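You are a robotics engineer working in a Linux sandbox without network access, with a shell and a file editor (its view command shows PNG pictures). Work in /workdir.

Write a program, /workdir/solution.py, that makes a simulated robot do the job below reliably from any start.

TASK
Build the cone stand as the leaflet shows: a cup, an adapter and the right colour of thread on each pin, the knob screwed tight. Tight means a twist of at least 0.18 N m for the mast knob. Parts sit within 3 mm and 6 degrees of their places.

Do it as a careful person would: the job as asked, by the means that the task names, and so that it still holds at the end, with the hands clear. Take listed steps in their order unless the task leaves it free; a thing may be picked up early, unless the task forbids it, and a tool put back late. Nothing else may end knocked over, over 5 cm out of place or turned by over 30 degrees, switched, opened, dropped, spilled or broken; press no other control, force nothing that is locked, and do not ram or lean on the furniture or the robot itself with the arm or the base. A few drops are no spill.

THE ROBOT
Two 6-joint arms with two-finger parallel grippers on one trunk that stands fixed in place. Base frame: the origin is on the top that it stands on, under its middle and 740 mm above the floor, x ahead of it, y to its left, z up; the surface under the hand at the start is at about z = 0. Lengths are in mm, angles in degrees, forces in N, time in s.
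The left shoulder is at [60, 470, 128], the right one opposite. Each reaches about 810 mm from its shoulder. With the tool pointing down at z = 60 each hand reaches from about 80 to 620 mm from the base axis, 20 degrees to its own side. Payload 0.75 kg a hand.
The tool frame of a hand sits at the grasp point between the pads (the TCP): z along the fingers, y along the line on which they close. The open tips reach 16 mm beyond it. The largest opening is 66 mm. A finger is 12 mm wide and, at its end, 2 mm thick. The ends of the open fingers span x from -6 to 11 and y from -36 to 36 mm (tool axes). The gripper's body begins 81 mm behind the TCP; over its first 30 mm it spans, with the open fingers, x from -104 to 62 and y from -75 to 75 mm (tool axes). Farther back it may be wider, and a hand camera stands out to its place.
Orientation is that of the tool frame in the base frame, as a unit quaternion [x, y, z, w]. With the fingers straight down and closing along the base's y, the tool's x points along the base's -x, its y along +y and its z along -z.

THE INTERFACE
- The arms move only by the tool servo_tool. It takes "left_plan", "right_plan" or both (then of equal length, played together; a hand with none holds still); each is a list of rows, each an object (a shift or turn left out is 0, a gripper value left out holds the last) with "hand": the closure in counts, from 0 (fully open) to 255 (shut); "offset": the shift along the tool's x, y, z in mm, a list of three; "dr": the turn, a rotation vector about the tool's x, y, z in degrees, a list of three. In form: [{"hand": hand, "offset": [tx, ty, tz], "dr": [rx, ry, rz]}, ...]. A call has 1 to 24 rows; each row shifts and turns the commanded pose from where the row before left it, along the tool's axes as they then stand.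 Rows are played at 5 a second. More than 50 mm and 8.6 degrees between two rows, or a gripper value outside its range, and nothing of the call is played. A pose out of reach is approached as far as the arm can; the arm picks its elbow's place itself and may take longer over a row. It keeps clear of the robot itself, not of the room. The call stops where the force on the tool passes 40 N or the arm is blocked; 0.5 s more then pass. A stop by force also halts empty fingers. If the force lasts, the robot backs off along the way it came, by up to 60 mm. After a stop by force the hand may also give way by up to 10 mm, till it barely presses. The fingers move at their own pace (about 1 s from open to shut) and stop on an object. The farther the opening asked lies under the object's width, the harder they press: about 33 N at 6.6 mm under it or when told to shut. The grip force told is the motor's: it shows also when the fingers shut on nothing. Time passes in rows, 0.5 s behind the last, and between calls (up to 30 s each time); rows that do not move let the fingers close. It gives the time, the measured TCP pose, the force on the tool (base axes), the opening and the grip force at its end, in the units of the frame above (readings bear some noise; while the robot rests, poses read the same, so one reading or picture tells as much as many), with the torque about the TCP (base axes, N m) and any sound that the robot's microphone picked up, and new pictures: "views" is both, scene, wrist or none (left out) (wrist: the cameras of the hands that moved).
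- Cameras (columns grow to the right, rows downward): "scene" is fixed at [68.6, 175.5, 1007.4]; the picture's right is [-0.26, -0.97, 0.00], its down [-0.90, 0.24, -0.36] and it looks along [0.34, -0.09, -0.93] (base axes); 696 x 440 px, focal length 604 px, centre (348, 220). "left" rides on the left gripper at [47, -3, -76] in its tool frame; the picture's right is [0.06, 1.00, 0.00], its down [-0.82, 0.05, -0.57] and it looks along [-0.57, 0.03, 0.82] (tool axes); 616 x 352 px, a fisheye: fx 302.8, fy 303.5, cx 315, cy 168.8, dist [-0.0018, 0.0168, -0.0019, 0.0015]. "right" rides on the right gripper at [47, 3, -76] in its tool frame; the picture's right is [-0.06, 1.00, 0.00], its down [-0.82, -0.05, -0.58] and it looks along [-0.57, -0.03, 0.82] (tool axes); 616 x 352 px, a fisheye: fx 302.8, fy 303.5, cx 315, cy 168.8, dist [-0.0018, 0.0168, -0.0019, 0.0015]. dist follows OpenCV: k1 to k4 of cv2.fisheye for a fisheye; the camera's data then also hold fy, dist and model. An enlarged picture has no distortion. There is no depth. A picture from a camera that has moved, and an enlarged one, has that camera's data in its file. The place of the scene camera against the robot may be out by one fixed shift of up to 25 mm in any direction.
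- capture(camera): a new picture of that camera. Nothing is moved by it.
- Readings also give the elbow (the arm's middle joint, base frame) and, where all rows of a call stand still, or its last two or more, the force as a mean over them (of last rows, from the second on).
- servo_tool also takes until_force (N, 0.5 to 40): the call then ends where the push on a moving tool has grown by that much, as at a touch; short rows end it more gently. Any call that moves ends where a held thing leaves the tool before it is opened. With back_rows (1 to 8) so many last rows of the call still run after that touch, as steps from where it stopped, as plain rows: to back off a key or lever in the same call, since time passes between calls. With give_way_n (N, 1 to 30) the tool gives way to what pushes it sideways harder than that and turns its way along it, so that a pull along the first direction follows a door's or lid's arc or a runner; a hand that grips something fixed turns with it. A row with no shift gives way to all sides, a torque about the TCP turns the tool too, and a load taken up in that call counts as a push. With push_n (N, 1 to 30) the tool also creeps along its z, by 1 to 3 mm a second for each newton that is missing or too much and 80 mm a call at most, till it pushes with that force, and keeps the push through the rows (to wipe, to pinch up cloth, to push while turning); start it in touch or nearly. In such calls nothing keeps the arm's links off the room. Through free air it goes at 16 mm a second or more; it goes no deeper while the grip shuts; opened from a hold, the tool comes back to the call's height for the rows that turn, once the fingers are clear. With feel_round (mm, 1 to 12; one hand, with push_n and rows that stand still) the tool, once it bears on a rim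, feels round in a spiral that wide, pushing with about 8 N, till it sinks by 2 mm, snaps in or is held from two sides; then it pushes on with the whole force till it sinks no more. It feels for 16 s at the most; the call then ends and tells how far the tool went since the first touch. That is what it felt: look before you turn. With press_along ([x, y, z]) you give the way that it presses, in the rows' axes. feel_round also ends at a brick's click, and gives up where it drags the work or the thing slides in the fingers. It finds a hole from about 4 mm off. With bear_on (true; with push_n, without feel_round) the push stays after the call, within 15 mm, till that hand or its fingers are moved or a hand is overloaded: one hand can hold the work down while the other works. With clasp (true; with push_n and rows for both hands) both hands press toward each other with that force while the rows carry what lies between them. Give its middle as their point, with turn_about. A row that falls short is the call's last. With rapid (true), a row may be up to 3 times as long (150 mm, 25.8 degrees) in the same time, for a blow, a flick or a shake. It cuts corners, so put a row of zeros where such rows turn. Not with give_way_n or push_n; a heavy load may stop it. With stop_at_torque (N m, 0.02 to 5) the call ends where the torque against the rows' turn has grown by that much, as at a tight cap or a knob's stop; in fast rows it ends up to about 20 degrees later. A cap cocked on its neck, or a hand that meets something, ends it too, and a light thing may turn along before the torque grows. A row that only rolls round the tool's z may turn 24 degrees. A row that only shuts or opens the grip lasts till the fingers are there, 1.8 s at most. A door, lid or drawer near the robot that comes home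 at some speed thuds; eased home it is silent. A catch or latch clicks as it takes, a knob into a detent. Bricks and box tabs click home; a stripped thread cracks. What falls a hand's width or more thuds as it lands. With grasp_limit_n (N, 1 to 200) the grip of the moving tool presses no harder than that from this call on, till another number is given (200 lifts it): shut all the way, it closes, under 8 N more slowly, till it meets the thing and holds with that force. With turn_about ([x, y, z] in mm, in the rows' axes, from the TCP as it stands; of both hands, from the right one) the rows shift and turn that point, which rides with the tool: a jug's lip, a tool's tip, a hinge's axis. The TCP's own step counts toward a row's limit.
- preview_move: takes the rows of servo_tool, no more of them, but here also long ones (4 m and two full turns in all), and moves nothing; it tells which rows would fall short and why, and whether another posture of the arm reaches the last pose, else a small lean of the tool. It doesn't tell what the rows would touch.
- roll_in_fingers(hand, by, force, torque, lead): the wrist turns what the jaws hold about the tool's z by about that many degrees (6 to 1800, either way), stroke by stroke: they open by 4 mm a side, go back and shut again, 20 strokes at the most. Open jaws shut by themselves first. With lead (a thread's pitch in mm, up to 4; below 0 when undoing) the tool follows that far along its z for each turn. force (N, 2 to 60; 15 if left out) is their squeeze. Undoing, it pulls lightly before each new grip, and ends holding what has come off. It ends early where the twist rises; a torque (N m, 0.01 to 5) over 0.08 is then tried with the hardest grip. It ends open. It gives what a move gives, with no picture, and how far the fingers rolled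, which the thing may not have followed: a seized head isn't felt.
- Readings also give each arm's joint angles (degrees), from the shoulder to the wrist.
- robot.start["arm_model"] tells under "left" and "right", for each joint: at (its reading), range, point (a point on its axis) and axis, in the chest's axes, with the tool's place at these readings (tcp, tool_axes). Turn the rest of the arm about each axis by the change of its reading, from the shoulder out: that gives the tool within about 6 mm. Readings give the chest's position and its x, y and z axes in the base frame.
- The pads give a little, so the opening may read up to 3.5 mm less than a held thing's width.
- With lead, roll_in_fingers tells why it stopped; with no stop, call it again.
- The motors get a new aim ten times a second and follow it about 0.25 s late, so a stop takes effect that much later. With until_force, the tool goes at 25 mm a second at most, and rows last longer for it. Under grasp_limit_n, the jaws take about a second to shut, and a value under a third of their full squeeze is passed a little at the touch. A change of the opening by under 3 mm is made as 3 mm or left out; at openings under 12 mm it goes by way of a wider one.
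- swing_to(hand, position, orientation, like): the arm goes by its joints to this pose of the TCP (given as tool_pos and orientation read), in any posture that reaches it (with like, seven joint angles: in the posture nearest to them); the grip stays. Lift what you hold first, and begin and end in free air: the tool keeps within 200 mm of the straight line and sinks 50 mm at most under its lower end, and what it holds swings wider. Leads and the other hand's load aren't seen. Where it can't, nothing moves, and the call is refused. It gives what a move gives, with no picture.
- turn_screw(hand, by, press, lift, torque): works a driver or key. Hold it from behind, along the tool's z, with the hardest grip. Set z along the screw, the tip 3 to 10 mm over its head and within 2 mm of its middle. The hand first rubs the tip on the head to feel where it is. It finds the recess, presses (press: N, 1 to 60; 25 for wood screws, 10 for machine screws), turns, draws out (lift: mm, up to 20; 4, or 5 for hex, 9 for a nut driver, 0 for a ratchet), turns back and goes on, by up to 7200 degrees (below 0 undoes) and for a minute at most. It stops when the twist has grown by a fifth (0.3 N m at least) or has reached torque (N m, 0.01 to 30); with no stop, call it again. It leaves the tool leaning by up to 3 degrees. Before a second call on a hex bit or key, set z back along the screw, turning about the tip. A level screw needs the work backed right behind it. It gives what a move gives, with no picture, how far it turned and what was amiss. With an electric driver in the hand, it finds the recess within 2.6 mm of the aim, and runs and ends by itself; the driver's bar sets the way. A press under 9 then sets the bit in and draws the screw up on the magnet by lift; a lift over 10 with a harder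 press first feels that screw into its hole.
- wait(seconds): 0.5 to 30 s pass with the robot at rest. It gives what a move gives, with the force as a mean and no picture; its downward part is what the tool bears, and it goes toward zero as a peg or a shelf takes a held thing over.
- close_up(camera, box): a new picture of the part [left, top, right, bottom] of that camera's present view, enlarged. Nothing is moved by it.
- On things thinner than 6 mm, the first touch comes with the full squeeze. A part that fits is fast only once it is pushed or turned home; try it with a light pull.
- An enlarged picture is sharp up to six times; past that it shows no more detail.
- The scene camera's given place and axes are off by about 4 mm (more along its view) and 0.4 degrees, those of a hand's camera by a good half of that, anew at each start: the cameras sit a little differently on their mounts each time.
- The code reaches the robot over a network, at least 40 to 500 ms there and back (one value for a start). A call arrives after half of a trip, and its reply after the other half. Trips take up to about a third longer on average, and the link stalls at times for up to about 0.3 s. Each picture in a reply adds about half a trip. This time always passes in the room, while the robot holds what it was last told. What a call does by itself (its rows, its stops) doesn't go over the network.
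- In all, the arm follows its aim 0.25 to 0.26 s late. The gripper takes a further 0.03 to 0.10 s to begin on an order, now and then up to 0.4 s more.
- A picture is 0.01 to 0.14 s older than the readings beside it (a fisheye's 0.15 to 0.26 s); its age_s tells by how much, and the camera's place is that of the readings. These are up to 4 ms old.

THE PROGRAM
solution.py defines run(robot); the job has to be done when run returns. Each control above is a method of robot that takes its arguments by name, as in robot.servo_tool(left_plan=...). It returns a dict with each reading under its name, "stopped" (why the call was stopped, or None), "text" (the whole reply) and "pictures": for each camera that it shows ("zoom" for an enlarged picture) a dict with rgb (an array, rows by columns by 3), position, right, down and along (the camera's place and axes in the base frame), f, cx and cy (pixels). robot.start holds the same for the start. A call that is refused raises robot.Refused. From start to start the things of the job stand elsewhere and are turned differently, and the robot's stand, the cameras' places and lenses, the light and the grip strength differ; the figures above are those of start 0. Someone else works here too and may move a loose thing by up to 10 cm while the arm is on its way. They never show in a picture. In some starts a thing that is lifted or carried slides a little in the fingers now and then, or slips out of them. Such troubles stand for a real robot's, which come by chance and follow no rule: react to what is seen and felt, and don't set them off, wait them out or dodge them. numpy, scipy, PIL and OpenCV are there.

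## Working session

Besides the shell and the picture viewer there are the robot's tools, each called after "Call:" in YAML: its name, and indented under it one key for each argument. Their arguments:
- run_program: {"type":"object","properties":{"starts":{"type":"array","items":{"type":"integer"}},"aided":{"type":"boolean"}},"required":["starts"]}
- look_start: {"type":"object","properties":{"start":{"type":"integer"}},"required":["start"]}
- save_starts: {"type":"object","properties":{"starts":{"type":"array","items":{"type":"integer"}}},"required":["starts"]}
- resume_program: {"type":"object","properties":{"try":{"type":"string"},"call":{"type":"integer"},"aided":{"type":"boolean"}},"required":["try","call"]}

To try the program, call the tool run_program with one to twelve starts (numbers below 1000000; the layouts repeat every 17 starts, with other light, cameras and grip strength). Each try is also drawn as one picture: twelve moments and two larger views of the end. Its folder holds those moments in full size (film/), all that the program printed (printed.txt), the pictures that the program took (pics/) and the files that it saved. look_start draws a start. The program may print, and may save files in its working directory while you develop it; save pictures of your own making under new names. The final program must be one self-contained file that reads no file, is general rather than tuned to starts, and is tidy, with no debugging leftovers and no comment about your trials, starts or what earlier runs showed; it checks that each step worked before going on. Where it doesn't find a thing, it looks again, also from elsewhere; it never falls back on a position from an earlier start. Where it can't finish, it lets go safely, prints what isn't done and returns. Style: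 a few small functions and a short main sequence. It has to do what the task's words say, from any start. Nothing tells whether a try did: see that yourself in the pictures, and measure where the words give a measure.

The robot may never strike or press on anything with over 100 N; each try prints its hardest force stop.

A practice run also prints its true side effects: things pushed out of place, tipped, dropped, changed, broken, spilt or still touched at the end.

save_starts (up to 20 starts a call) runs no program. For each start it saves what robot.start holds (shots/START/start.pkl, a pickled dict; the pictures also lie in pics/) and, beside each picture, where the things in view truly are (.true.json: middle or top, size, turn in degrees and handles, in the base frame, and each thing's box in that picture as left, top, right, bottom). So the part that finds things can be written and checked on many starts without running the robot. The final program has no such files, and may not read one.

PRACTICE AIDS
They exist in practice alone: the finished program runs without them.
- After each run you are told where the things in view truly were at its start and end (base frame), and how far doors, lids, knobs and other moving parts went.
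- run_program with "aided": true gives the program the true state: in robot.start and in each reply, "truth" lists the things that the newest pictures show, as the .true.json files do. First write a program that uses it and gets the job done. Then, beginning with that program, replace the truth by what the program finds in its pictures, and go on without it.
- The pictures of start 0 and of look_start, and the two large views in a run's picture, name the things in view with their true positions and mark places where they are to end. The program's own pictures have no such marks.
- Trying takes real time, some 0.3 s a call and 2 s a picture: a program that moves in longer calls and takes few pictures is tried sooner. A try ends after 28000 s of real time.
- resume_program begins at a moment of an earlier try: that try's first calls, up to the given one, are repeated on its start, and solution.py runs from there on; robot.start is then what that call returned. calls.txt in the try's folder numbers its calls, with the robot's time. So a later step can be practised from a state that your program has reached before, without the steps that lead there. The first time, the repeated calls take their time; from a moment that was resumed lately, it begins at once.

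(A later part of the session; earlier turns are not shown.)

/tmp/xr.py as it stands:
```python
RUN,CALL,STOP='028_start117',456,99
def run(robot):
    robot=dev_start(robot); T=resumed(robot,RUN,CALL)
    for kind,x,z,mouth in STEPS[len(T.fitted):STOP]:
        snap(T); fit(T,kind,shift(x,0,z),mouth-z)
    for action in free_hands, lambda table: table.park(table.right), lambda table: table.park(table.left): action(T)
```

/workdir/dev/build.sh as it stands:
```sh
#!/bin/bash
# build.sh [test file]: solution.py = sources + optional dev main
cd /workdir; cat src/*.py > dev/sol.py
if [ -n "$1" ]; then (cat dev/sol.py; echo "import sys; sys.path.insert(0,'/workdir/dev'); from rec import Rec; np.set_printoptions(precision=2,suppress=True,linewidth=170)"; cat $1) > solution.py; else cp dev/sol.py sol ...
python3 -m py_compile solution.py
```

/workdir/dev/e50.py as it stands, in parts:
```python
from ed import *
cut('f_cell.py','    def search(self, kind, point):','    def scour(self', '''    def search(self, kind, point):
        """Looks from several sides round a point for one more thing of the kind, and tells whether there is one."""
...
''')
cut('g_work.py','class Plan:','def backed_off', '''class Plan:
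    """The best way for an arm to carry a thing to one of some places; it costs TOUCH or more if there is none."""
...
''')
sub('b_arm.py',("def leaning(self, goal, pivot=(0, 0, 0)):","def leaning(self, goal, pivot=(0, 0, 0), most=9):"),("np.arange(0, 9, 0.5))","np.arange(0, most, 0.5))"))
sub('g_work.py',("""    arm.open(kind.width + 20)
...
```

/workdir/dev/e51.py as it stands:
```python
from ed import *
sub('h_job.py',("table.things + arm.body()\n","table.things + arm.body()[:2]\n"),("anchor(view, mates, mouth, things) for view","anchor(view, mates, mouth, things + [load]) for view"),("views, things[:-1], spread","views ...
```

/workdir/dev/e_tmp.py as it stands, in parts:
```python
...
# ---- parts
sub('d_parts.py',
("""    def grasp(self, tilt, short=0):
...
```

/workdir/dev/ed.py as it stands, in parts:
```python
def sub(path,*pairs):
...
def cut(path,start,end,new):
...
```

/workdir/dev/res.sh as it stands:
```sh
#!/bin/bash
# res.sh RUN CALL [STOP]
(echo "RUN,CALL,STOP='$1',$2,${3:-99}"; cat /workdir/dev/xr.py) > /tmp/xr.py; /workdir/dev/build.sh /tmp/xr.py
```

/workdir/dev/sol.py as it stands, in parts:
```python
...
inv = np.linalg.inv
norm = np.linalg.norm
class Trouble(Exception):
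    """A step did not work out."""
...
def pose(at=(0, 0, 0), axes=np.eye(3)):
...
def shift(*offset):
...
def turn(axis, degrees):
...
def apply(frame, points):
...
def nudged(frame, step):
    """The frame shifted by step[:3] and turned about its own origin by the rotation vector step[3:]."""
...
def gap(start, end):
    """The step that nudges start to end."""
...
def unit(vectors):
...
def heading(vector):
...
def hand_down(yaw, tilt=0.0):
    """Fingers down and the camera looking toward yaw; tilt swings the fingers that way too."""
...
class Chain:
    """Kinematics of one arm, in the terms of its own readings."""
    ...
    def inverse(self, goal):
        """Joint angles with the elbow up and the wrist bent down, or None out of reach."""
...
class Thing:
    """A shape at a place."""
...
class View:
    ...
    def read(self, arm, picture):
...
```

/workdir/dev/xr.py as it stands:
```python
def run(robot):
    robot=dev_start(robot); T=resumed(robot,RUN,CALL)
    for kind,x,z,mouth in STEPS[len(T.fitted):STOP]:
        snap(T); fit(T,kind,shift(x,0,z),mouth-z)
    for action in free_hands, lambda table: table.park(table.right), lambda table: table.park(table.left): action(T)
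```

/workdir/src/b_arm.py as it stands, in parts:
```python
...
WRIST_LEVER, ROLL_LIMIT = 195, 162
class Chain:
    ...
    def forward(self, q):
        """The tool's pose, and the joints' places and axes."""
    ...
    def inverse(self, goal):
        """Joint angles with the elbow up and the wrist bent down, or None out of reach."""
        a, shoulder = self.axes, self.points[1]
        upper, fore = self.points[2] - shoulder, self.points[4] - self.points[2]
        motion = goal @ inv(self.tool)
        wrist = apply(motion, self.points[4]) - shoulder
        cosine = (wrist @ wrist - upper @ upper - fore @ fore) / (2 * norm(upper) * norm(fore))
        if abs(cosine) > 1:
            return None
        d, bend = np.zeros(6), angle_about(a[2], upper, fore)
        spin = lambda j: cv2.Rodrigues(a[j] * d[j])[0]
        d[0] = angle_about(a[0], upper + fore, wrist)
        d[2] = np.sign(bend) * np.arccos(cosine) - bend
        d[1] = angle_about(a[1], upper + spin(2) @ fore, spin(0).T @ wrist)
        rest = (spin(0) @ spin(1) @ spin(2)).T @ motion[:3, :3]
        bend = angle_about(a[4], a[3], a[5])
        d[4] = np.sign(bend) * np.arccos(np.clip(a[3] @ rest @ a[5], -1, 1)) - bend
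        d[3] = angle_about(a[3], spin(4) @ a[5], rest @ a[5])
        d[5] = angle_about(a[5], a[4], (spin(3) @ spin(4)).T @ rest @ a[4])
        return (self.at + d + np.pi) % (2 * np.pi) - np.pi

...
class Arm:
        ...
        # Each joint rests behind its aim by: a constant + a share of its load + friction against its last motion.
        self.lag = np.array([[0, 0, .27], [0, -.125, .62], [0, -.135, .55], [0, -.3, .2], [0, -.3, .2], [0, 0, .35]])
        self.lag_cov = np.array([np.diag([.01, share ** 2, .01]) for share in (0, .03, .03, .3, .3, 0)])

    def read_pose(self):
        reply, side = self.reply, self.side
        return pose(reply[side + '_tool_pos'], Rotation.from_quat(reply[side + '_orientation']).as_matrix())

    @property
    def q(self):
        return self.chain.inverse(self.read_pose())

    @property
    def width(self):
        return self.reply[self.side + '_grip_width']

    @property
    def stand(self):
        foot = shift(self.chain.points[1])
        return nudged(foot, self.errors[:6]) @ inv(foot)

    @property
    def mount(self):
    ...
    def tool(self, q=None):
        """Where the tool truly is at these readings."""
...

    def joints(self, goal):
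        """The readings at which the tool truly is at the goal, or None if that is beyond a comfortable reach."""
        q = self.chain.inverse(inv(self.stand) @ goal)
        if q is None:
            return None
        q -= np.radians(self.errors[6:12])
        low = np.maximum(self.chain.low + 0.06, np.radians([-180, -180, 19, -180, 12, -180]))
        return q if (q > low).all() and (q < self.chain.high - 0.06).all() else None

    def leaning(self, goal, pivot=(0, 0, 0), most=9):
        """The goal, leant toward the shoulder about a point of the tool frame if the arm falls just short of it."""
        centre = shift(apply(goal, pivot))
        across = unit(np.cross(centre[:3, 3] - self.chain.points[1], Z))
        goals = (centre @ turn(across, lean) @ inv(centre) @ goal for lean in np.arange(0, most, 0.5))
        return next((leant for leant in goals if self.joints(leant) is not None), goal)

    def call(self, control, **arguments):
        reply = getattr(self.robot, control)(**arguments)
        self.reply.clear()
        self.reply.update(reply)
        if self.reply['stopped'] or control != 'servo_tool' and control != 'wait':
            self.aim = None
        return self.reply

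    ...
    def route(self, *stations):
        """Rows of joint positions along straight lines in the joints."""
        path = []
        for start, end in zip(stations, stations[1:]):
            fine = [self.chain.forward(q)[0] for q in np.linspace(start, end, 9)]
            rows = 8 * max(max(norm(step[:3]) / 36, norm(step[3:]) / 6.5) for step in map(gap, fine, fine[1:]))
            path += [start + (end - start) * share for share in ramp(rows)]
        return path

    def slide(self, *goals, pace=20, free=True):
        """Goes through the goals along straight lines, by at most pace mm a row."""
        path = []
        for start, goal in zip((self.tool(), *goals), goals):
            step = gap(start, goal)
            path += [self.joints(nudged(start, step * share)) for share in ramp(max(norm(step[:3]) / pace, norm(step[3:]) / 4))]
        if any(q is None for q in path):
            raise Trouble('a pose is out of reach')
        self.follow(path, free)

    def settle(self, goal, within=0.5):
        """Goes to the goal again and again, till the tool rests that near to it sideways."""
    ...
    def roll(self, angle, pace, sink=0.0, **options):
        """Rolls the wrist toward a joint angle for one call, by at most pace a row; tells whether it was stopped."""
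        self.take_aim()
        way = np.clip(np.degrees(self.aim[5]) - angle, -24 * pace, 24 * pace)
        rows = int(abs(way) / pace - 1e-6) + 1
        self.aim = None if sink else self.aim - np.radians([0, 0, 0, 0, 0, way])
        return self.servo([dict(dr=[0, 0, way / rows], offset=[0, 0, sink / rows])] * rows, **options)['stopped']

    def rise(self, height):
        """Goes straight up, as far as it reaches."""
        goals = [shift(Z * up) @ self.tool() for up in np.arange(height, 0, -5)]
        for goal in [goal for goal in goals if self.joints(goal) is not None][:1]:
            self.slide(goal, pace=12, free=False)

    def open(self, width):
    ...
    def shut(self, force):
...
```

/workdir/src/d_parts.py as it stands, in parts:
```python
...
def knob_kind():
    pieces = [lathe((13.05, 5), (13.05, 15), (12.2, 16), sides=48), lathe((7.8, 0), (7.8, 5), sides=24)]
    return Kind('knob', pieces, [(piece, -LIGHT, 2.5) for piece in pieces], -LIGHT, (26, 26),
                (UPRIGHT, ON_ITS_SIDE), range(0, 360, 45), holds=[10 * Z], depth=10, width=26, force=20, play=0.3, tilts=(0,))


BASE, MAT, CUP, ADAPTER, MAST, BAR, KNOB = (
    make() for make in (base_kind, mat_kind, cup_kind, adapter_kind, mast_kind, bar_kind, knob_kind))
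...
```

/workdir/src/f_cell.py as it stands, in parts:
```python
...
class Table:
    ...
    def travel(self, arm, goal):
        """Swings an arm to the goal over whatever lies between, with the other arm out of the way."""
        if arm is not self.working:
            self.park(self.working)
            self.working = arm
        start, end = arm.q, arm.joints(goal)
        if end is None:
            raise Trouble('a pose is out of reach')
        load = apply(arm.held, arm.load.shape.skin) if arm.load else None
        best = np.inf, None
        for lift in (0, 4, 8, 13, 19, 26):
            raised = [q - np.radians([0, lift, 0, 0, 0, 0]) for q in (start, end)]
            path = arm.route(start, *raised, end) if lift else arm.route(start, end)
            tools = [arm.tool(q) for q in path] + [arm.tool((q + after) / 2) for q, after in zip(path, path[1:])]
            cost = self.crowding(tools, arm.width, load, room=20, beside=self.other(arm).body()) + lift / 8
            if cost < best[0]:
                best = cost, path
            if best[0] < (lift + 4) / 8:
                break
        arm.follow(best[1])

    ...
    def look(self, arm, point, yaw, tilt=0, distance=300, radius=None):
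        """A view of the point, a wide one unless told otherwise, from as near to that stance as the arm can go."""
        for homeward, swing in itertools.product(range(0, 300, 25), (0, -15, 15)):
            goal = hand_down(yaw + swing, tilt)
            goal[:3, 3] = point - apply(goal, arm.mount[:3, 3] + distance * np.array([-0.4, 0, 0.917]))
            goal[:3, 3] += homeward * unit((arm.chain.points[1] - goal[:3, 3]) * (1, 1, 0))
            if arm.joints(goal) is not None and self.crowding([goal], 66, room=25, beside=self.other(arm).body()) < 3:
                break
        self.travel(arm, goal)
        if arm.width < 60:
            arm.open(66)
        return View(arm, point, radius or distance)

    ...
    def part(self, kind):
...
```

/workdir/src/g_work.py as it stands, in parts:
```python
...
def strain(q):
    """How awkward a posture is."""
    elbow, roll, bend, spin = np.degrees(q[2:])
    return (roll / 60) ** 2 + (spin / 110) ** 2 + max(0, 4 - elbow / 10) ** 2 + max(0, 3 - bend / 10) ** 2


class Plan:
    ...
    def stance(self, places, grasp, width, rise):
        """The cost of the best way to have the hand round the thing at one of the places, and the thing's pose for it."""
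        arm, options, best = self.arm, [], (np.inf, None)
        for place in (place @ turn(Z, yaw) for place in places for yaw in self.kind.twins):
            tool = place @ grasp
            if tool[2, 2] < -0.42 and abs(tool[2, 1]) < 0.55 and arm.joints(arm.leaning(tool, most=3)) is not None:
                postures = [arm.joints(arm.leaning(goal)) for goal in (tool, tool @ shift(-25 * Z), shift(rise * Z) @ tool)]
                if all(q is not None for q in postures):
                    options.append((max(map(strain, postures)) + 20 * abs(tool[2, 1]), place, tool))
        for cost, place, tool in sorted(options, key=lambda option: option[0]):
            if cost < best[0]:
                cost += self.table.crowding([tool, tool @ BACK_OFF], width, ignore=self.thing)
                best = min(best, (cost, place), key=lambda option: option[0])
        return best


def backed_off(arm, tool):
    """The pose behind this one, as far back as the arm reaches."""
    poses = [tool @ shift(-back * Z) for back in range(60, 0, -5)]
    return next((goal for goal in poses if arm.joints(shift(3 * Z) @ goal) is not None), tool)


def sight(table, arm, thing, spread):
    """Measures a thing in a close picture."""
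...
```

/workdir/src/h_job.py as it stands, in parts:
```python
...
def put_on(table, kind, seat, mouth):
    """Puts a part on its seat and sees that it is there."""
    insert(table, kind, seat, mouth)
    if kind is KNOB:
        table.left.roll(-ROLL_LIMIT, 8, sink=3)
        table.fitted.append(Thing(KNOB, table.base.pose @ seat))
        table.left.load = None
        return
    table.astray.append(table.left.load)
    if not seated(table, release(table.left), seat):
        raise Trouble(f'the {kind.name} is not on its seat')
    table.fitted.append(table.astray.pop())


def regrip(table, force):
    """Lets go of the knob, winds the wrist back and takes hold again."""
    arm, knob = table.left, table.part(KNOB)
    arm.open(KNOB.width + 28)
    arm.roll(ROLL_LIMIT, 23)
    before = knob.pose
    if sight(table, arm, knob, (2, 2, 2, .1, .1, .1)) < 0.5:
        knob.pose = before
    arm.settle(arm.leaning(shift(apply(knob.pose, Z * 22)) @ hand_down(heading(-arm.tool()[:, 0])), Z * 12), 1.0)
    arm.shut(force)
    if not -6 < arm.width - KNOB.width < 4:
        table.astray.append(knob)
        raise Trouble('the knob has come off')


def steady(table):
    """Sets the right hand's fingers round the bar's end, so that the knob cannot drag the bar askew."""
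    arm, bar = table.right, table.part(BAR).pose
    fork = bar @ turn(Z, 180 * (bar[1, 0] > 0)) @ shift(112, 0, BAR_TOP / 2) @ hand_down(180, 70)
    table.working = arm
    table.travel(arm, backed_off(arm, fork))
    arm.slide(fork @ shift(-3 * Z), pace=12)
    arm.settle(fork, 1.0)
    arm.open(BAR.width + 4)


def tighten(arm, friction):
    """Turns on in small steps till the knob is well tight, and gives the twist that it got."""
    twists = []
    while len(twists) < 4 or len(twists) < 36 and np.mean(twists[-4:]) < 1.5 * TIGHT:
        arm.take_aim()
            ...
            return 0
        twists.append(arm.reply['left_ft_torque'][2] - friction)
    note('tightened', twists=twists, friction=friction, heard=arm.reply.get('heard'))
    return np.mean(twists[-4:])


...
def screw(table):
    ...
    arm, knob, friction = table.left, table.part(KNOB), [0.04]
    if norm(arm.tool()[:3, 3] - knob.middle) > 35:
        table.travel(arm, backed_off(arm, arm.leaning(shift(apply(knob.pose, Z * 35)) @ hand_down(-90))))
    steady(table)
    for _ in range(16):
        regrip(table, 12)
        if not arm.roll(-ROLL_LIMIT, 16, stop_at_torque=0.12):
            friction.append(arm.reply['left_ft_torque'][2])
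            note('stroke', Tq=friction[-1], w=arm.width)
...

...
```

```bash
cd /workdir/dev; cat > t39.py <<'EOF'
from off import *
import glob,os
R=[]
for d in sorted(glob.glob('/workdir/runs/028_*'))+['/workdir/runs/029_start117']:
    run=os.path.basename(d); L=read(d+'/rec.pkl'); st=([k['start'] for n,k,r in L if n=='note:start']+[L[0][2]])[0]; ch=Chain(st,'left'); C=None; J0=None
    for n,k,r in L:
        if not(r and 'left_tool_pos' in r): continue
        rows=k.get('left_plan') or []; J=np.array(r['left_joint angles'])[[0,1,3,4,5,6]]
        if n=='swing_to' and k['hand']=='left': C=pose(k['position'],Rotation.from_quat(k['orientation']).as_matrix())
        if r.get('stopped'): C=None
        if C is not None and rows:
            for row in rows: C=C@nudged(np.eye(4),np.r_[row.get('offset',[0,0,0]),row.get('dr',[0,0,0])])
            q=ch.inverse(C)
            if q is not None: R.append([np.degrees(q[2]),'hand' in rows[0],*(J-J0)[1:3],*(np.degrees(q)-J)[1:3]])
        J0=J
    del L
R=np.array(R); np.save('/tmp/el.npy',R)
for lo,hi in zip([15,22,25,28,31,34,38,44,52,70],[22,25,28,31,34,38,44,52,70,180]):
    m=(R[:,0]>=lo)&(R[:,0]<hi); s=m&(R[:,1]>0); print(lo,hi,m.sum(),s.sum(),'still sd',R[s,2:4].std(0),'lag mean',R[m,4:].mean(0),'sd',R[m,4:].std(0))
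EOF
python3 t39.py 2>&1 | grep -v Warn
```

```text
15 22 85 13 still sd [0.58 1.59] lag mean [-1.29 -0.48] sd [0.74 1.6 ]
22 25 14 2 still sd [0.05 0.2 ] lag mean [-1.52  0.16] sd [0.62 1.44]
25 28 10 1 still sd [0. 0.] lag mean [-0.36 -2.09] sd [0.57 1.25]
28 31 19 1 still sd [0. 0.] lag mean [-1.14 -1.44] sd [0.2  0.67]
31 34 38 10 still sd [0.04 0.24] lag mean [-1.19 -1.06] sd [0.44 0.87]
34 38 46 16 still sd [0.06 0.22] lag mean [-1.4  -0.36] sd [0.52 0.89]
38 44 155 38 still sd [0.04 0.18] lag mean [-1.45 -0.42] sd [0.42 0.79]
44 52 382 67 still sd [0.03 0.14] lag mean [-1.17 -0.7 ] sd [0.36 0.42]
52 70 1932 354 still sd [0.03 0.09] lag mean [-1.08 -0.62] sd [0.29 0.34]
70 180 3721 859 still sd [0.04 0.05] lag mean [-0.92 -0.5 ] sd [0.31 0.29]
```

```bash
cd /workdir/dev; cat > t40.py <<'EOF'
from off import *
import glob,os
for d in sorted(glob.glob('/workdir/runs/028_*'))+['/workdir/runs/029_start117']:
    L=read(d+'/rec.pkl'); A=[];B=[];C=[]
    for n,k,r in L:
        if not(r and 'left_tool_pos' in r): continue
        rows=k.get('left_plan') or []; z=Rotation.from_quat(r['left_orientation']).as_matrix()[:,2]; T=np.array(r['left_ft_torque'])
        if k.get('stop_at_torque'): A.append((T[2],-z@T,bool(r['stopped'])))
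        elif len(rows)==2 and abs(rows[0].get('dr',[0,0,0])[2]-2)<1e-6: B.append(-z@T)
    print(d[-3:],'base',np.array([a[0] for a in A]),'tool',np.array([a[1] for a in A]),[i for i,a in enumerate(A) if a[2]],'tighten',len(B),np.array(B[-6:]))
    del L
EOF
python3 t40.py 2>&1 | grep -v Warn; grep -h tightened -A1 ../runs/028_start11[468]/log.txt | cut -c1-400
```

```text
114 base [ 0.09  0.07  0.06  0.1   0.03  0.08 -0.02] tool [ 0.1   0.07  0.06  0.11  0.03  0.07 -0.03] [6] tighten 23 [0.34 0.34 0.3  0.37 0.33 0.36]
115 base [] tool [] [] tighten 0 []
116 base [ 0.05  0.04  0.05  0.05  0.08  0.04 -0.07 -0.1  -0.07] tool [ 0.05  0.04  0.05  0.05  0.08  0.04 -0.07 -0.1  -0.07] [6, 7, 8] tighten 83 [0.19 0.28 0.32 0.26 0.34 0.37]
117 base [] tool [] [] tighten 0 []
118 base [ 0.06  0.07  0.03  0.04  0.05  0.1  -0.13] tool [ 0.06  0.06  0.03  0.04  0.05  0.1  -0.14] [6] tighten 33 [0.2  0.28 0.3  0.3  0.33 0.32]
119 base [ 0.03  0.02  0.06  0.05  0.09  0.07 -0.16] tool [ 0.03  0.02  0.06  0.05  0.09  0.07 -0.16] [6] tighten 16 [0.32 0.3  0.3  0.3  0.32 0.35]
120 base [ 0.05  0.06  0.03  0.03  0.07  0.05 -0.09] tool [ 0.05  0.06  0.03  0.03  0.07  0.06 -0.09] [6] tighten 26 [0.3  0.31 0.3  0.31 0.33 0.35]
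121 base [ 0.03  0.06  0.05  0.06  0.03  0.04 -0.12] tool [ 0.02  0.06  0.05  0.06  0.03  0.04 -0.12] [6] tighten 24 [0.27 0.29 0.32 0.31 0.3  0.33]
122 base [0.05 0.03 0.04 0.06 0.09 0.05 0.01] tool [0.05 0.03 0.04 0.06 0.09 0.05 0.01] [6] tighten 14 [0.26 0.23 0.29 0.29 0.35 0.36]
124 base [ 0.06  0.04  0.06  0.06  0.04  0.08 -0.16] tool [ 0.06  0.04  0.06  0.06  0.04  0.08 -0.16] [6] tighten 24 [0.28 0.28 0.35 0.34 0.27 0.36]
126 base [ 0.09  0.04  0.1   0.07  0.09  0.06 -0.12] tool [ 0.09  0.04  0.1   0.07  0.09  0.06 -0.12] [6] tighten 21 [0.35 0.34 0.33 0.32 0.35 0.37]
129 base [ 0.04  0.04  0.07  0.08  0.04  0.07 -0.1 ] tool [ 0.04  0.04  0.07  0.08  0.04  0.07 -0.1 ] [6] tighten 29 [0.25 0.25 0.33 0.3  0.3  0.34]
117 base [0.06 0.06 0.06] tool [0.06 0.06 0.06] [] tighten 0 []
564 tightened twists=[0.13 0.14 0.14 0.15 0.16 0.21 0.11 0.15 0.21 0.18 0.22 0.22 0.23 0.21 0.13 0.22 0.2  0.27 0.27 0.23 0.3  0.27 0.29] friction=0.07 heard=None
577   fit check_head bar score=0.92 tries=2 moved=[ 0.59  0.19  0.14  0.04  0.08 -2.46]
--
734 tightened twists=[ 0.11  0.13  0.14  0.2   0.13  0.19  0.17  0.2   0.2   0.2   0.2   0.21  0.21  0.21  0.19  0.17  0.01  0.09  0.21 -0.06 -0.05 -0.16 -0.01  0.02  0.1  -0.02 -0.02  0.01 -0.03 -0.04  0.01 -0.01 -0.02
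  0.01 -0.02 -0.01] friction=0.05 heard=None
--
812 tightened twists=[ 0.19  0.13  0.15  0.17  0.23  0.2   0.19  0.17  0.23  0.19  0.21  0.2   0.25  0.21  0.21  0.16  0.23  0.23  0.2   0.14  0.16  0.25  0.02  0.16  0.    0.1  -0.01  0.03 -0.05  0.    0.01  0.01  0.03
  0.05  0.02  0.03] friction=0.04 heard=None
--
841 tightened twists=[0.19 0.12 0.17 0.13 0.06 0.15 0.24 0.28 0.22 0.3  0.33] friction=0.04 heard=None
854   fit check_head bar score=0.91 tries=2 moved=[-0.03  1.58  1.64  0.44  0.1  -0.39]
--
624 tightened twists=[0.04 0.06 0.09 0.13 0.13 0.1  0.07 0.13 0.11 0.13 0.15 0.12 0.15 0.17 0.14 0.15 0.17 0.21 0.18 0.18 0.19 0.19 0.21 0.22 0.2  0.22 0.15 0.16 0.22 0.26 0.26 0.29 0.28] friction=0.05 heard=None
637   fit check_head bar score=0.92 tries=2 moved=[-0.19 -0.35  0.43  0.53  0.09 -0.17]
```

```bash
cd /workdir/dev; cat > e52.py <<'EOF'
from ed import *
sub('b_arm.py',('''wrist bent down, or None out of reach."""''','''wrist bent down; out of reach, the elbow is straight."""'''),
("""        cosine = (wrist @ wrist - upper @ upper - fore @ fore) / (2 * norm(upper) * norm(fore))
        if abs(cosine) > 1:
            return None
""","""        cosine = np.clip((wrist @ wrist - upper @ upper - fore @ fore) / (2 * norm(upper) * norm(fore)), -1, 1)
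"""),
("""        path = []
        for start, goal in zip((self.tool(), *goals), goals):
            step = gap(start, goal)
""","""        path = []
        for start, goal in zip((self.tool(), *goals), goals):
            if not self.reaches(goal):
                raise Trouble('a pose is out of reach')
            step = gap(start, goal)
"""),
("""        if any(q is None for q in path):
            raise Trouble('a pose is out of reach')
""",""),
("""        self.aim = None if sink else self.aim - np.radians([0, 0, 0, 0, 0, way])
""","""        self.aim = self.chain.inverse(self.chain.forward(self.aim)[0] @ turn(Z, way) @ shift(Z * sink))
"""),
("if self.joints(goal) is not None][:1]","if self.reaches(goal)][:1]"))
cut('b_arm.py','    def joints(self, goal):','    def call(self','''    def joints(self, goal):
        """The readings at which the tool truly is at the goal."""
        return self.chain.inverse(inv(self.stand) @ goal) - np.radians(self.errors[6:12])

    def reaches(self, goal):
        q, low = self.joints(goal), np.maximum(self.chain.low + 0.06, np.radians([-180, -180, 19, -180, 12, -180]))
        return (q > low).all() and (q < self.chain.high - 0.06).all()

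    def leaning(self, goal, pivot=(0, 0, 0)):
        """The goal, leant toward the shoulder about a point of the tool frame if need be: a stretched arm is unsteady."""
        centre = shift(apply(goal, pivot))
        across = unit(np.cross(centre[:3, 3] - self.chain.points[1], Z))
        goals = (centre @ turn(across, lean) @ inv(centre) @ goal for lean in np.arange(0, 14, 0.5))
        return next((leant for leant in goals if self.joints(leant)[2] > np.radians(28)), goal)

''')
sub('f_cell.py',("""        start, end = arm.q, arm.joints(goal)
        if end is None:
            raise Trouble('a pose is out of reach')
        load =""","""        if not arm.reaches(goal):
            raise Trouble('a pose is out of reach')
        start, end = arm.q, arm.joints(goal)
        load ="""),("if arm.joints(goal) is not None and","if arm.reaches(goal) and"))
sub('g_work.py',(""" and arm.joints(arm.leaning(tool, most=3)) is not None:
                postures = [arm.joints(arm.leaning(goal)) for goal in (tool, tool @ shift(-25 * Z), shift(rise * Z) @ tool)]
                if all(q is not None for q in postures):
                    options.append((max(map(strain, postures)) + 20 * abs(tool[2, 1]), place, tool))
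""",""" and arm.reaches(tool):
                goals = tool, tool @ shift(-25 * Z), shift(rise * Z) @ tool
                if all(arm.reaches(arm.leaning(goal)) for goal in goals):
                    options.append((max(strain(arm.joints(goal)) for goal in goals) + 20 * abs(tool[2, 1]), place, tool))
"""),("max(0, 4 - elbow / 10) ** 2","max(0, 4.5 - elbow / 10) ** 2"),
("if arm.joints(shift(3 * Z) @ goal) is not None)","if arm.reaches(shift(3 * Z) @ goal))"))
sub('d_parts.py',("force=20, play=0.3, tilts=(0,))","force=20, play=0.3, tilts=(0, 10, 20))"))
sub('h_job.py',("""    if kind is KNOB:
        table.left.roll(-ROLL_LIMIT, 8, sink=3)
        table.fitted.append(Thing(KNOB, table.base.pose @ seat))
        table.left.load = None
        return
""",""),
("""    if norm(arm.tool()[:3, 3] - knob.middle) > 35:
        table.travel(arm, backed_off(arm, arm.leaning(shift(apply(knob.pose, Z * 35)) @ hand_down(-90))))
""","""    table.travel(arm, over(arm, knob, 50, heading(knob.middle - arm.chain.points[1])))
"""),
("arm.roll(-ROLL_LIMIT, 16, stop_at_torque=0.12)","arm.roll(-ROLL_LIMIT, 16, sink=1.5, stop_at_torque=0.12)"),
("friction.append(arm.reply['left_ft_torque'][2])","friction.append(arm.twist)"),
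("twists.append(arm.reply['left_ft_torque'][2] - friction)","twists.append(arm.twist - friction)"))
sub('b_arm.py',("""    @property
    def stand(self):""",'''    @property
    def twist(self):
        """The torque against a clockwise roll."""
        return -self.read_pose()[:3, 2] @ self.reply[self.side + '_ft_torque']

    @property
    def stand(self):'''))
cut('h_job.py','def regrip','def steady','''def over(arm, knob, height, yaw=None):
    """The tool's pose at a height over the knob's foot; unless a yaw is given, the wrist stays rolled as it is."""
    goal = shift(apply(knob.pose, Z * height)) @ hand_down(heading(-arm.tool()[:, 0]) if yaw is None else yaw)
    return arm.leaning(goal, Z * (height - 10))


def regrip(table, force):
    """Lets go of the knob, winds the wrist back, looks and takes hold again."""
    arm, knob = table.left, table.part(KNOB)
    arm.open(KNOB.width + 28)
    arm.slide(over(arm, knob, 34), pace=10)
    arm.roll(ROLL_LIMIT, 23)
    table.astray.append(knob)
    if sight(table, arm, knob, (2, 2, 3, .1, .1, .1)) < 0.5:
        raise Trouble('the knob is not on its stud')
    arm.settle(over(arm, knob, 21.5), 1.0)
    arm.shut(force)
    if not -6 < arm.width - KNOB.width < 4:
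        raise Trouble('the fingers did not get the knob')
    table.astray.pop()


''')
EOF
python3 e52.py; ./build.sh; grep -n "is None\|is not None" ../src/[b-h]*.py | cut -c1-170; sed -i 's/arm.joints(goal) is not None/arm.reaches(goal)/' t21.py; (OMP_NUM_THREADS=1 python3 t36.py 0 > /tmp/a.txt 2>&1 & OMP_NUM_THREADS=1 python3 t36.py 1 > /tmp/b.txt 2>&1; wait); sort /tmp/a.txt /tmp/b.txt
```

```text
../src/b_arm.py:100:        return self.stand @ self.chain.forward((self.q if q is None else q) + np.radians(self.errors[6:12]))[0]
../src/b_arm.py:140:        if self.aim is None:
../src/e_vision.py:87:    state = np.zeros(len(spread)) if state is None else state
../src/e_vision.py:113:    pivot, start, spread = shift(thing.middle) if pivot is None else pivot, thing.pose, np.array(spread, float)
../src/e_vision.py:137:    return saturation < 0.3 if kind.hues is None else saturation > 0.1 and kind.hues[0] < (360 * hue + 60) % 360 - 60 < kind.hues[1]
../src/f_cell.py:33:        return np.r_[place[:2], MAT_TOP if self.mat is None else MAT_TOP * over(self.mat, 4) + PLATE_TOP * over(self.base, 14)]
../src/f_cell.py:48:        small = fingers(round(width)).skin if load is None else np.vstack([fingers(round(width)).skin, load])
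../src/f_cell.py:182:            if self.mat is None and len(views) > 2:
../src/f_cell.py:185:        if score < 0.55 or self.mat is None:
../src/g_work.py:149:    for arm in sorted((table.left, table.right), key=lambda arm: arm.load is None):
../src/h_job.py:107:        if yaw is None:
../src/h_job.py:146:    goal = shift(apply(knob.pose, Z * height)) @ hand_down(heading(-arm.tool()[:, 0]) if yaw is None else yaw)
102 L0 8s  red:r8(t-45)>l0(t0) mas:l12(t60) bar:l5(t0) kno:l8(t10)
103 L1 10s  red:r15(t125)>l13(t-55)>l0(t0) mas:l11(t60) bar:l6(t0) kno:l7(t10)
104 L2 10s  red:r24(t140)>r20(t-55)>l0(t0) mas:l11(t60) bar:l5(t0) kno:l6(t10)
105 L3 8s  red:r0(t0)>l0(t0) mas:l11(t60) bar:l5(t0) kno:l3(t0)
106 L4 8s  red:r8(t-45)>l0(t0) mas:l10(t60) bar:l7(t0) kno:l8(t20)
108 L6 8s  red:r1(t10)>l0(t0) mas:l11(t60) bar:l7(t0) kno:l4(t0)
109 L7 11s  red:r12(t110)>l20(t-55)>l0(t0) mas:l12(t60) bar:l6(t0) kno:l4(t0)
110 L8 8s  red:r0(t0)>l0(t0) mas:l12(t60) bar:l5(t0) kno:l5(t0)
111 L9 9s  red:r0(t0)>l0(t0) gre:r8(t-45)>l0(t0) mas:l12(t60) bar:l5(t0) kno:l6(t0)
112 L10 12s  red:r43(t140)>r37(t-55)>l0(t0) mas:l12(t60) bar:l13(t0) kno:l5(t0)
113 L11 9s  red:r0(t0)>l0(t0) gre:r1(t0)>l0(t0) mas:l10(t60) bar:l7(t0) kno:l4(t0)
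114 L12 9s  red:r0(t0)>l0(t0) gre:r0(t0)>l0(t0) mas:l10(t60) bar:l5(t0) kno:l11(t20)
115 L13 9s  red:r1(t10)>l0(t0) gre:r0(t0)>l0(t0) mas:l11(t60) bar:l6(t0) kno:l6(t10)
116 L14 23s  red:r0(t0)>l0(t0) gre:r0(t0)>l0(t0) mas:l11(t60) bar:l5(t0) kno:r11(t-90)>l17(t55)>l3(t0)
117 L15 11s  cup:l41(t18) red:r0(t0)>l0(t0) yel:r0(t0)>l0(t0) gre:r0(t0)>l1(t10) mas:l11(t60) bar:l9(t10) kno:l7(t10)
118 L16 8s  cup:l35(t0) red:r0(t0)>l0(t0) mas:l11(t60) bar:l5(t0) kno:l4(t0)
119 L0 8s  red:r8(t-45)>l0(t0) mas:l11(t60) bar:l5(t0) kno:l8(t10)
120 L1 9s  red:r15(t125)>l13(t-55)>l0(t0) mas:l11(t60) bar:l5(t0) kno:l10(t10)
121 L2 9s  red:r24(t140)>r20(t-55)>l0(t0) mas:l10(t60) bar:l6(t0) kno:l7(t10)
122 L3 7s  red:r0(t0)>l0(t0) mas:l11(t60) bar:l5(t0) kno:l3(t0)
124 L5 11s  red:r17(t110)>l20(t-55)>l0(t0) gre:r0(t0)>l0(t0) mas:l10(t60) bar:l6(t0) kno:l5(t0)
126 L7 10s  red:r12(t110)>l20(t-55)>l0(t0) mas:l11(t60) bar:l5(t0) kno:l3(t0)
129 L10 11s  red:r44(t140)>r37(t-55)>l0(t0) mas:l13(t60) bar:l13(t0) kno:l4(t0)
```

```bash
cd /workdir/dev; ./res.sh 028_start117 456
```

```text
(no output)
```

Call:
resume_program:
  try: "028_start117"
  call: 456

```text
start 117: the program ran to its end; ended at 1467 s after 328 calls; force stops 0; side effects: none; picture: runs/030_start117/film.png
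truly, at the start (base frame, mm): cone stand base middle [377.0, 50.0, 42.0], turned -90.0 degrees; spool cup middle [487.0, 255.0, 14.0], turned 90.0 degrees; cone adapter middle [322.0, 260.0, 26.0], turned 90.0 degrees; red embroidery cone middle [463.0, -246.0, 41.0], turned 128.0 degrees; spool cup middle [405.0, 255.0, 14.0], turned 90.0 degrees; cone adapter middle [254.0, 260.0, 26.0], turned 90.0 degrees; yellow embroidery cone middle [457.0, -155.0, 41.0], turned 90.0 degrees; spool cup middle [487.0, 335.0, 14.0], turned 90.0 degrees; cone adapter middle [322.0, 330.0, 26.0], turned 90.0 degrees; green embroidery cone middle [367.0, -233.0, 41.0], turned 90.0 degrees; spool cup middle [405.0, 335.0, 14.0], turned 90.0 degrees; cone adapter middle [254.0, 330.0, 26.0], turned 90.0 degrees; blue embroidery cone middle [367.0, -155.0, 41.0], turned 90.0 degrees; square mast middle [267.0, 46.0, 24.0], turned 130.0 degrees; thread guide bar middle [487.0, 50.0, 23.0], turned -90.0 degrees; mast knob middle [213.0, -87.0, 16.0], turned 170.0 degrees
truly, at the end (base frame, mm): cone stand base middle [377.0, 50.0, 42.0], turned -90.0 degrees; spool cup middle [378.0, 101.0, 27.0], turned 179.0 degrees; red embroidery cone middle [378.0, 163.0, 57.0], turned -155.0 degrees; spool cup middle [378.0, 163.0, 27.0], turned 134.0 degrees; yellow embroidery cone middle [378.0, 101.0, 57.0], turned -165.0 degrees; spool cup middle [377.0, -64.0, 27.0], turned -15.0 degrees; green embroidery cone middle [377.0, -3.0, 57.0], turned -177.0 degrees; spool cup middle [378.0, -3.0, 27.0], turned 120.0 degrees; blue embroidery cone middle [378.0, -65.0, 57.0], turned 164.0 degrees; square mast middle [378.0, 50.0, 115.0], turned -1.0 degrees; thread guide bar middle [378.0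, 50.0, 195.0], turned -91.0 degrees; mast knob middle [378.0, 50.0, 208.0], turned -82.0 degrees; red napkin middle [287.0, 472.0, 22.0], its own corners [[207.0, 559.0, 4.0], [227.0, 391.0, 21.0], [373.0, 395.0, 6.0], [367.0, 552.0, 4.0]], 40% lying open; napkin tray middle [377.0, 475.0, 20.0], turned -90.0 degrees; blue napkin middle [464.0, 475.0, 20.0], its own corners [[387.0, 541.0, 4.0], [379.0, 394.0, 6.0], [542.0, 391.0, 4.0], [546.0, 559.0, 22.0]], 41% lying open
```

```bash
cd /workdir/dev; grep -v "fit gauge\|fit anchor" ../runs/030_start117/log.txt | cut -c1-230 | tail -90
```

```text
0 calibrated side=left errors=[-0.06  0.04 -0.15 -0.29 -0.1   0.02  0.12  0.31 -0.23  1.43 -0.61  0.44  3.41 -0.53 -1.54 -0.2  -0.15 -0.  ] base=[375.66  44.97   8.     0.     0.   -90.36]
0 calibrated side=right errors=[-6.59 -4.03  1.04  0.24  0.52 -0.23 -1.41 -0.82 -0.1   3.57 -0.12  0.46  0.18  2.15  2.09 -0.03 -0.   -0.02] base=[375.66  44.97   8.     0.     0.   -90.36]
456 snap fitted=12
456 plan kind=mast side=left cost=10.82 grasp=[ -6.93   0.    56.     0.   120.     0.  ] start=[267.32 135.81  22.62  69.1   69.32 -70.35] end=[375.66  44.97  21.     0.     0.    -0.36]
459   fit sight mast score=0.93 tries=2 moved=[-0.38  1.74 -2.51 -1.16 -0.31  0.01]
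463 shut miss=[-0.12 -0.52 -0.02  0.31 -0.16 -0.09] width=11.20 force=25.70
470   fit witness mast score=0.80 tries=20 moved=[-0.51  0.33 -0.23 -0.17 -1.54  0.03]
484 trimmed at=[ 0.3  -0.38 32.75] steps=[ 0.08 -0.02]
485 dipped at=[-0.26  0.28 -5.47] force=[-0.2 -1.3 -0.8]
486 lowered level=16 at=[ 0.48 -0.35 15.34] force=[-2.2  2.3  0.2]
487 lowered level=-1 at=[ 0.67 -0.27  0.15] force=[-3.   2.8  0.4]
491   fit seated mast score=0.81 tries=2 moved=[ 1.15 -0.05 -0.78  0.21 -0.67  0.23]
491 seated? kind=mast miss=[ 1.15 -0.05 -0.78  0.21 -0.67  0.23]
491 snap fitted=13
491 plan kind=bar side=left cost=7.63 grasp=[ -1.39   0.    12.38   0.   170.     0.  ] start=[486.53  44.39  18.04  -0.7    0.62 -90.4 ] end=[375.66  44.96 191.     0.     0.   -90.36]
496   fit sight bar score=0.95 tries=2 moved=[-0.56  0.11  0.36  0.25 -0.13  0.03]
507 shut miss=[ 2.32 -2.47  5.5  -0.48 -0.6  -0.17] width=21.60 force=24.90
514   fit witness bar score=0.75 tries=20 moved=[ 2.28  1.57 -0.8  -0.99 -0.39  0.85]
518 trimmed at=[-0.53 -0.37  9.65] steps=[ 0.01 -0.06]
519 dipped at=[-0.45 -0.56 -0.  ] force=[-2.5  3.7 -0.6]
520 deeper at=[-0.13 -0.33 -0.1 ] force=[-1.6  1.9  2.3]
526   fit witness bar score=0.93 tries=2 moved=[ 0.07 -0.73  0.06  0.38  0.    0.13]
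530 trimmed at=[-0.66 -0.57 10.72] steps=[-0.01 -0.08]
531 dipped at=[-0.34  0.58 -4.87] force=[-1.7  2.9 -2. ]
532 lowered level=-1 at=[1.31 0.7  0.26] force=[ 1.4 -1.5 -0.3]
536   fit seated bar score=0.92 tries=2 moved=[ 0.86 -0.44  0.35  0.32 -0.05  0.11]
536 seated? kind=bar miss=[ 0.86 -0.44  0.35  0.32 -0.05  0.11]
536 snap fitted=14
536 plan kind=knob side=left cost=6.95 grasp=[ -1.74   0.    19.85   0.   170.     0.  ] start=[211.55 -90.55   7.46   1.11   1.05 -44.17] end=[375.66  44.96 200.     0.     0.   -90.36]
540   fit sight knob score=0.81 tries=2 moved=[-0.5  -0.05 -1.   -1.11 -0.07 -0.01]
545 shut miss=[ 1.27 -1.52  2.21 -0.44 -0.48  0.17] width=24.60 force=17.40
551   fit witness knob score=0.70 tries=20 moved=[ 0.97 -0.87 -0.56  0.18  1.26 -0.01]
563 trimmed at=[-0.63 -0.62 13.24] steps=[-0.02 -0.05]
564 dipped at=[-0.8   0.38  1.01] force=[-2.7  3.  -2.3]
565 deeper at=[1.34 1.56 0.34] force=[ 1.8 -1.3  4.6]
570   fit witness knob score=0.74 tries=20 moved=[ 0.77 -0.83  0.03 -0.37 -0.04  0.03]
583 trimmed at=[-0.73 -0.43 12.53] steps=[ 0.04 -0.07]
584 dipped at=[-0.64 -0.09 -1.11] force=[-2.   4.2 -3.9]
585 deeper at=[ 1.44  0.84 -3.19] force=[ 0.6 -1.3  8.2]
589   fit seated knob score=0.84 tries=2 moved=[ 0.52 -1.06  5.3  -1.57 -0.14  0.19]
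589 seated? kind=knob miss=[ 0.52 -1.06  5.3  -1.57 -0.14  0.19]
600   fit sight knob score=0.77 tries=10 moved=[ 1.09 -0.48  4.96  0.   -0.    0.  ]
604 stroke Tq=0.09 w=25.20
608   fit sight knob score=0.81 tries=2 moved=[ 1.05 -1.14 -1.81  0.   -0.    0.  ]
611 stroke Tq=0.07 w=25.20
615   fit sight knob score=0.83 tries=2 moved=[-1.59  1.77  1.65  0.    0.    0.  ]
620 stroke Tq=-0.01 w=25.60
624   fit sight knob score=0.78 tries=10 moved=[-0.22  0.52 -1.18  0.    0.    0.  ]
628 stroke Tq=0.05 w=25.20
632   fit sight knob score=0.81 tries=2 moved=[ 0.42 -0.2  -1.73  0.   -0.    0.  ]
642 stroke Tq=0.06 w=25.20
646   fit sight knob score=0.80 tries=10 moved=[-0.44 -0.15 -0.78  0.   -0.    0.  ]
653 stroke Tq=0.06 w=24.40
657   fit sight knob score=0.80 tries=10 moved=[ 0.7  -0.81 -2.55  0.   -0.    0.  ]
660   [servo_tool stopped: stopped in row 19 (left hand): the torque grew by the amount asked; the commanded pose is now the measured one]
665   fit sight knob score=0.72 tries=10 moved=[ 0.35 -0.22  1.11  0.   -0.   -0.  ]
714   fit sight knob score=0.70 tries=10 moved=[-1.38  1.6   1.12  0.    0.   -0.  ]
724   [servo_tool stopped: stopped in row 3 (left hand): the torque grew by the amount asked; the commanded pose is now the measured one]
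729   fit sight knob score=0.77 tries=10 moved=[ 1.43 -1.44 -1.52  0.   -0.    0.  ]
764 tightened twists=[0.18 0.06 0.21 0.22 0.21 0.23 0.25 0.16 0.13 0.11 0.14 0.21 0.15 0.18 0.23 0.19 0.28 0.23 0.28 0.24 0.22 0.3  0.25 0.28 0.21 0.23 0.19 0.31 0.23 0.23 0.3  0.32] friction=0.06 heard=None
777   fit check_head bar score=0.92 tries=2 moved=[ 2.45 -0.71  0.14 -0.22  0.45 -1.21]
777   fit check_head knob score=0.70 tries=10 moved=[-0.06  0.11 -1.23 -0.01  0.01  0.  ]
777 head score=0.70 lift=-0.23 skew=-1.21
```

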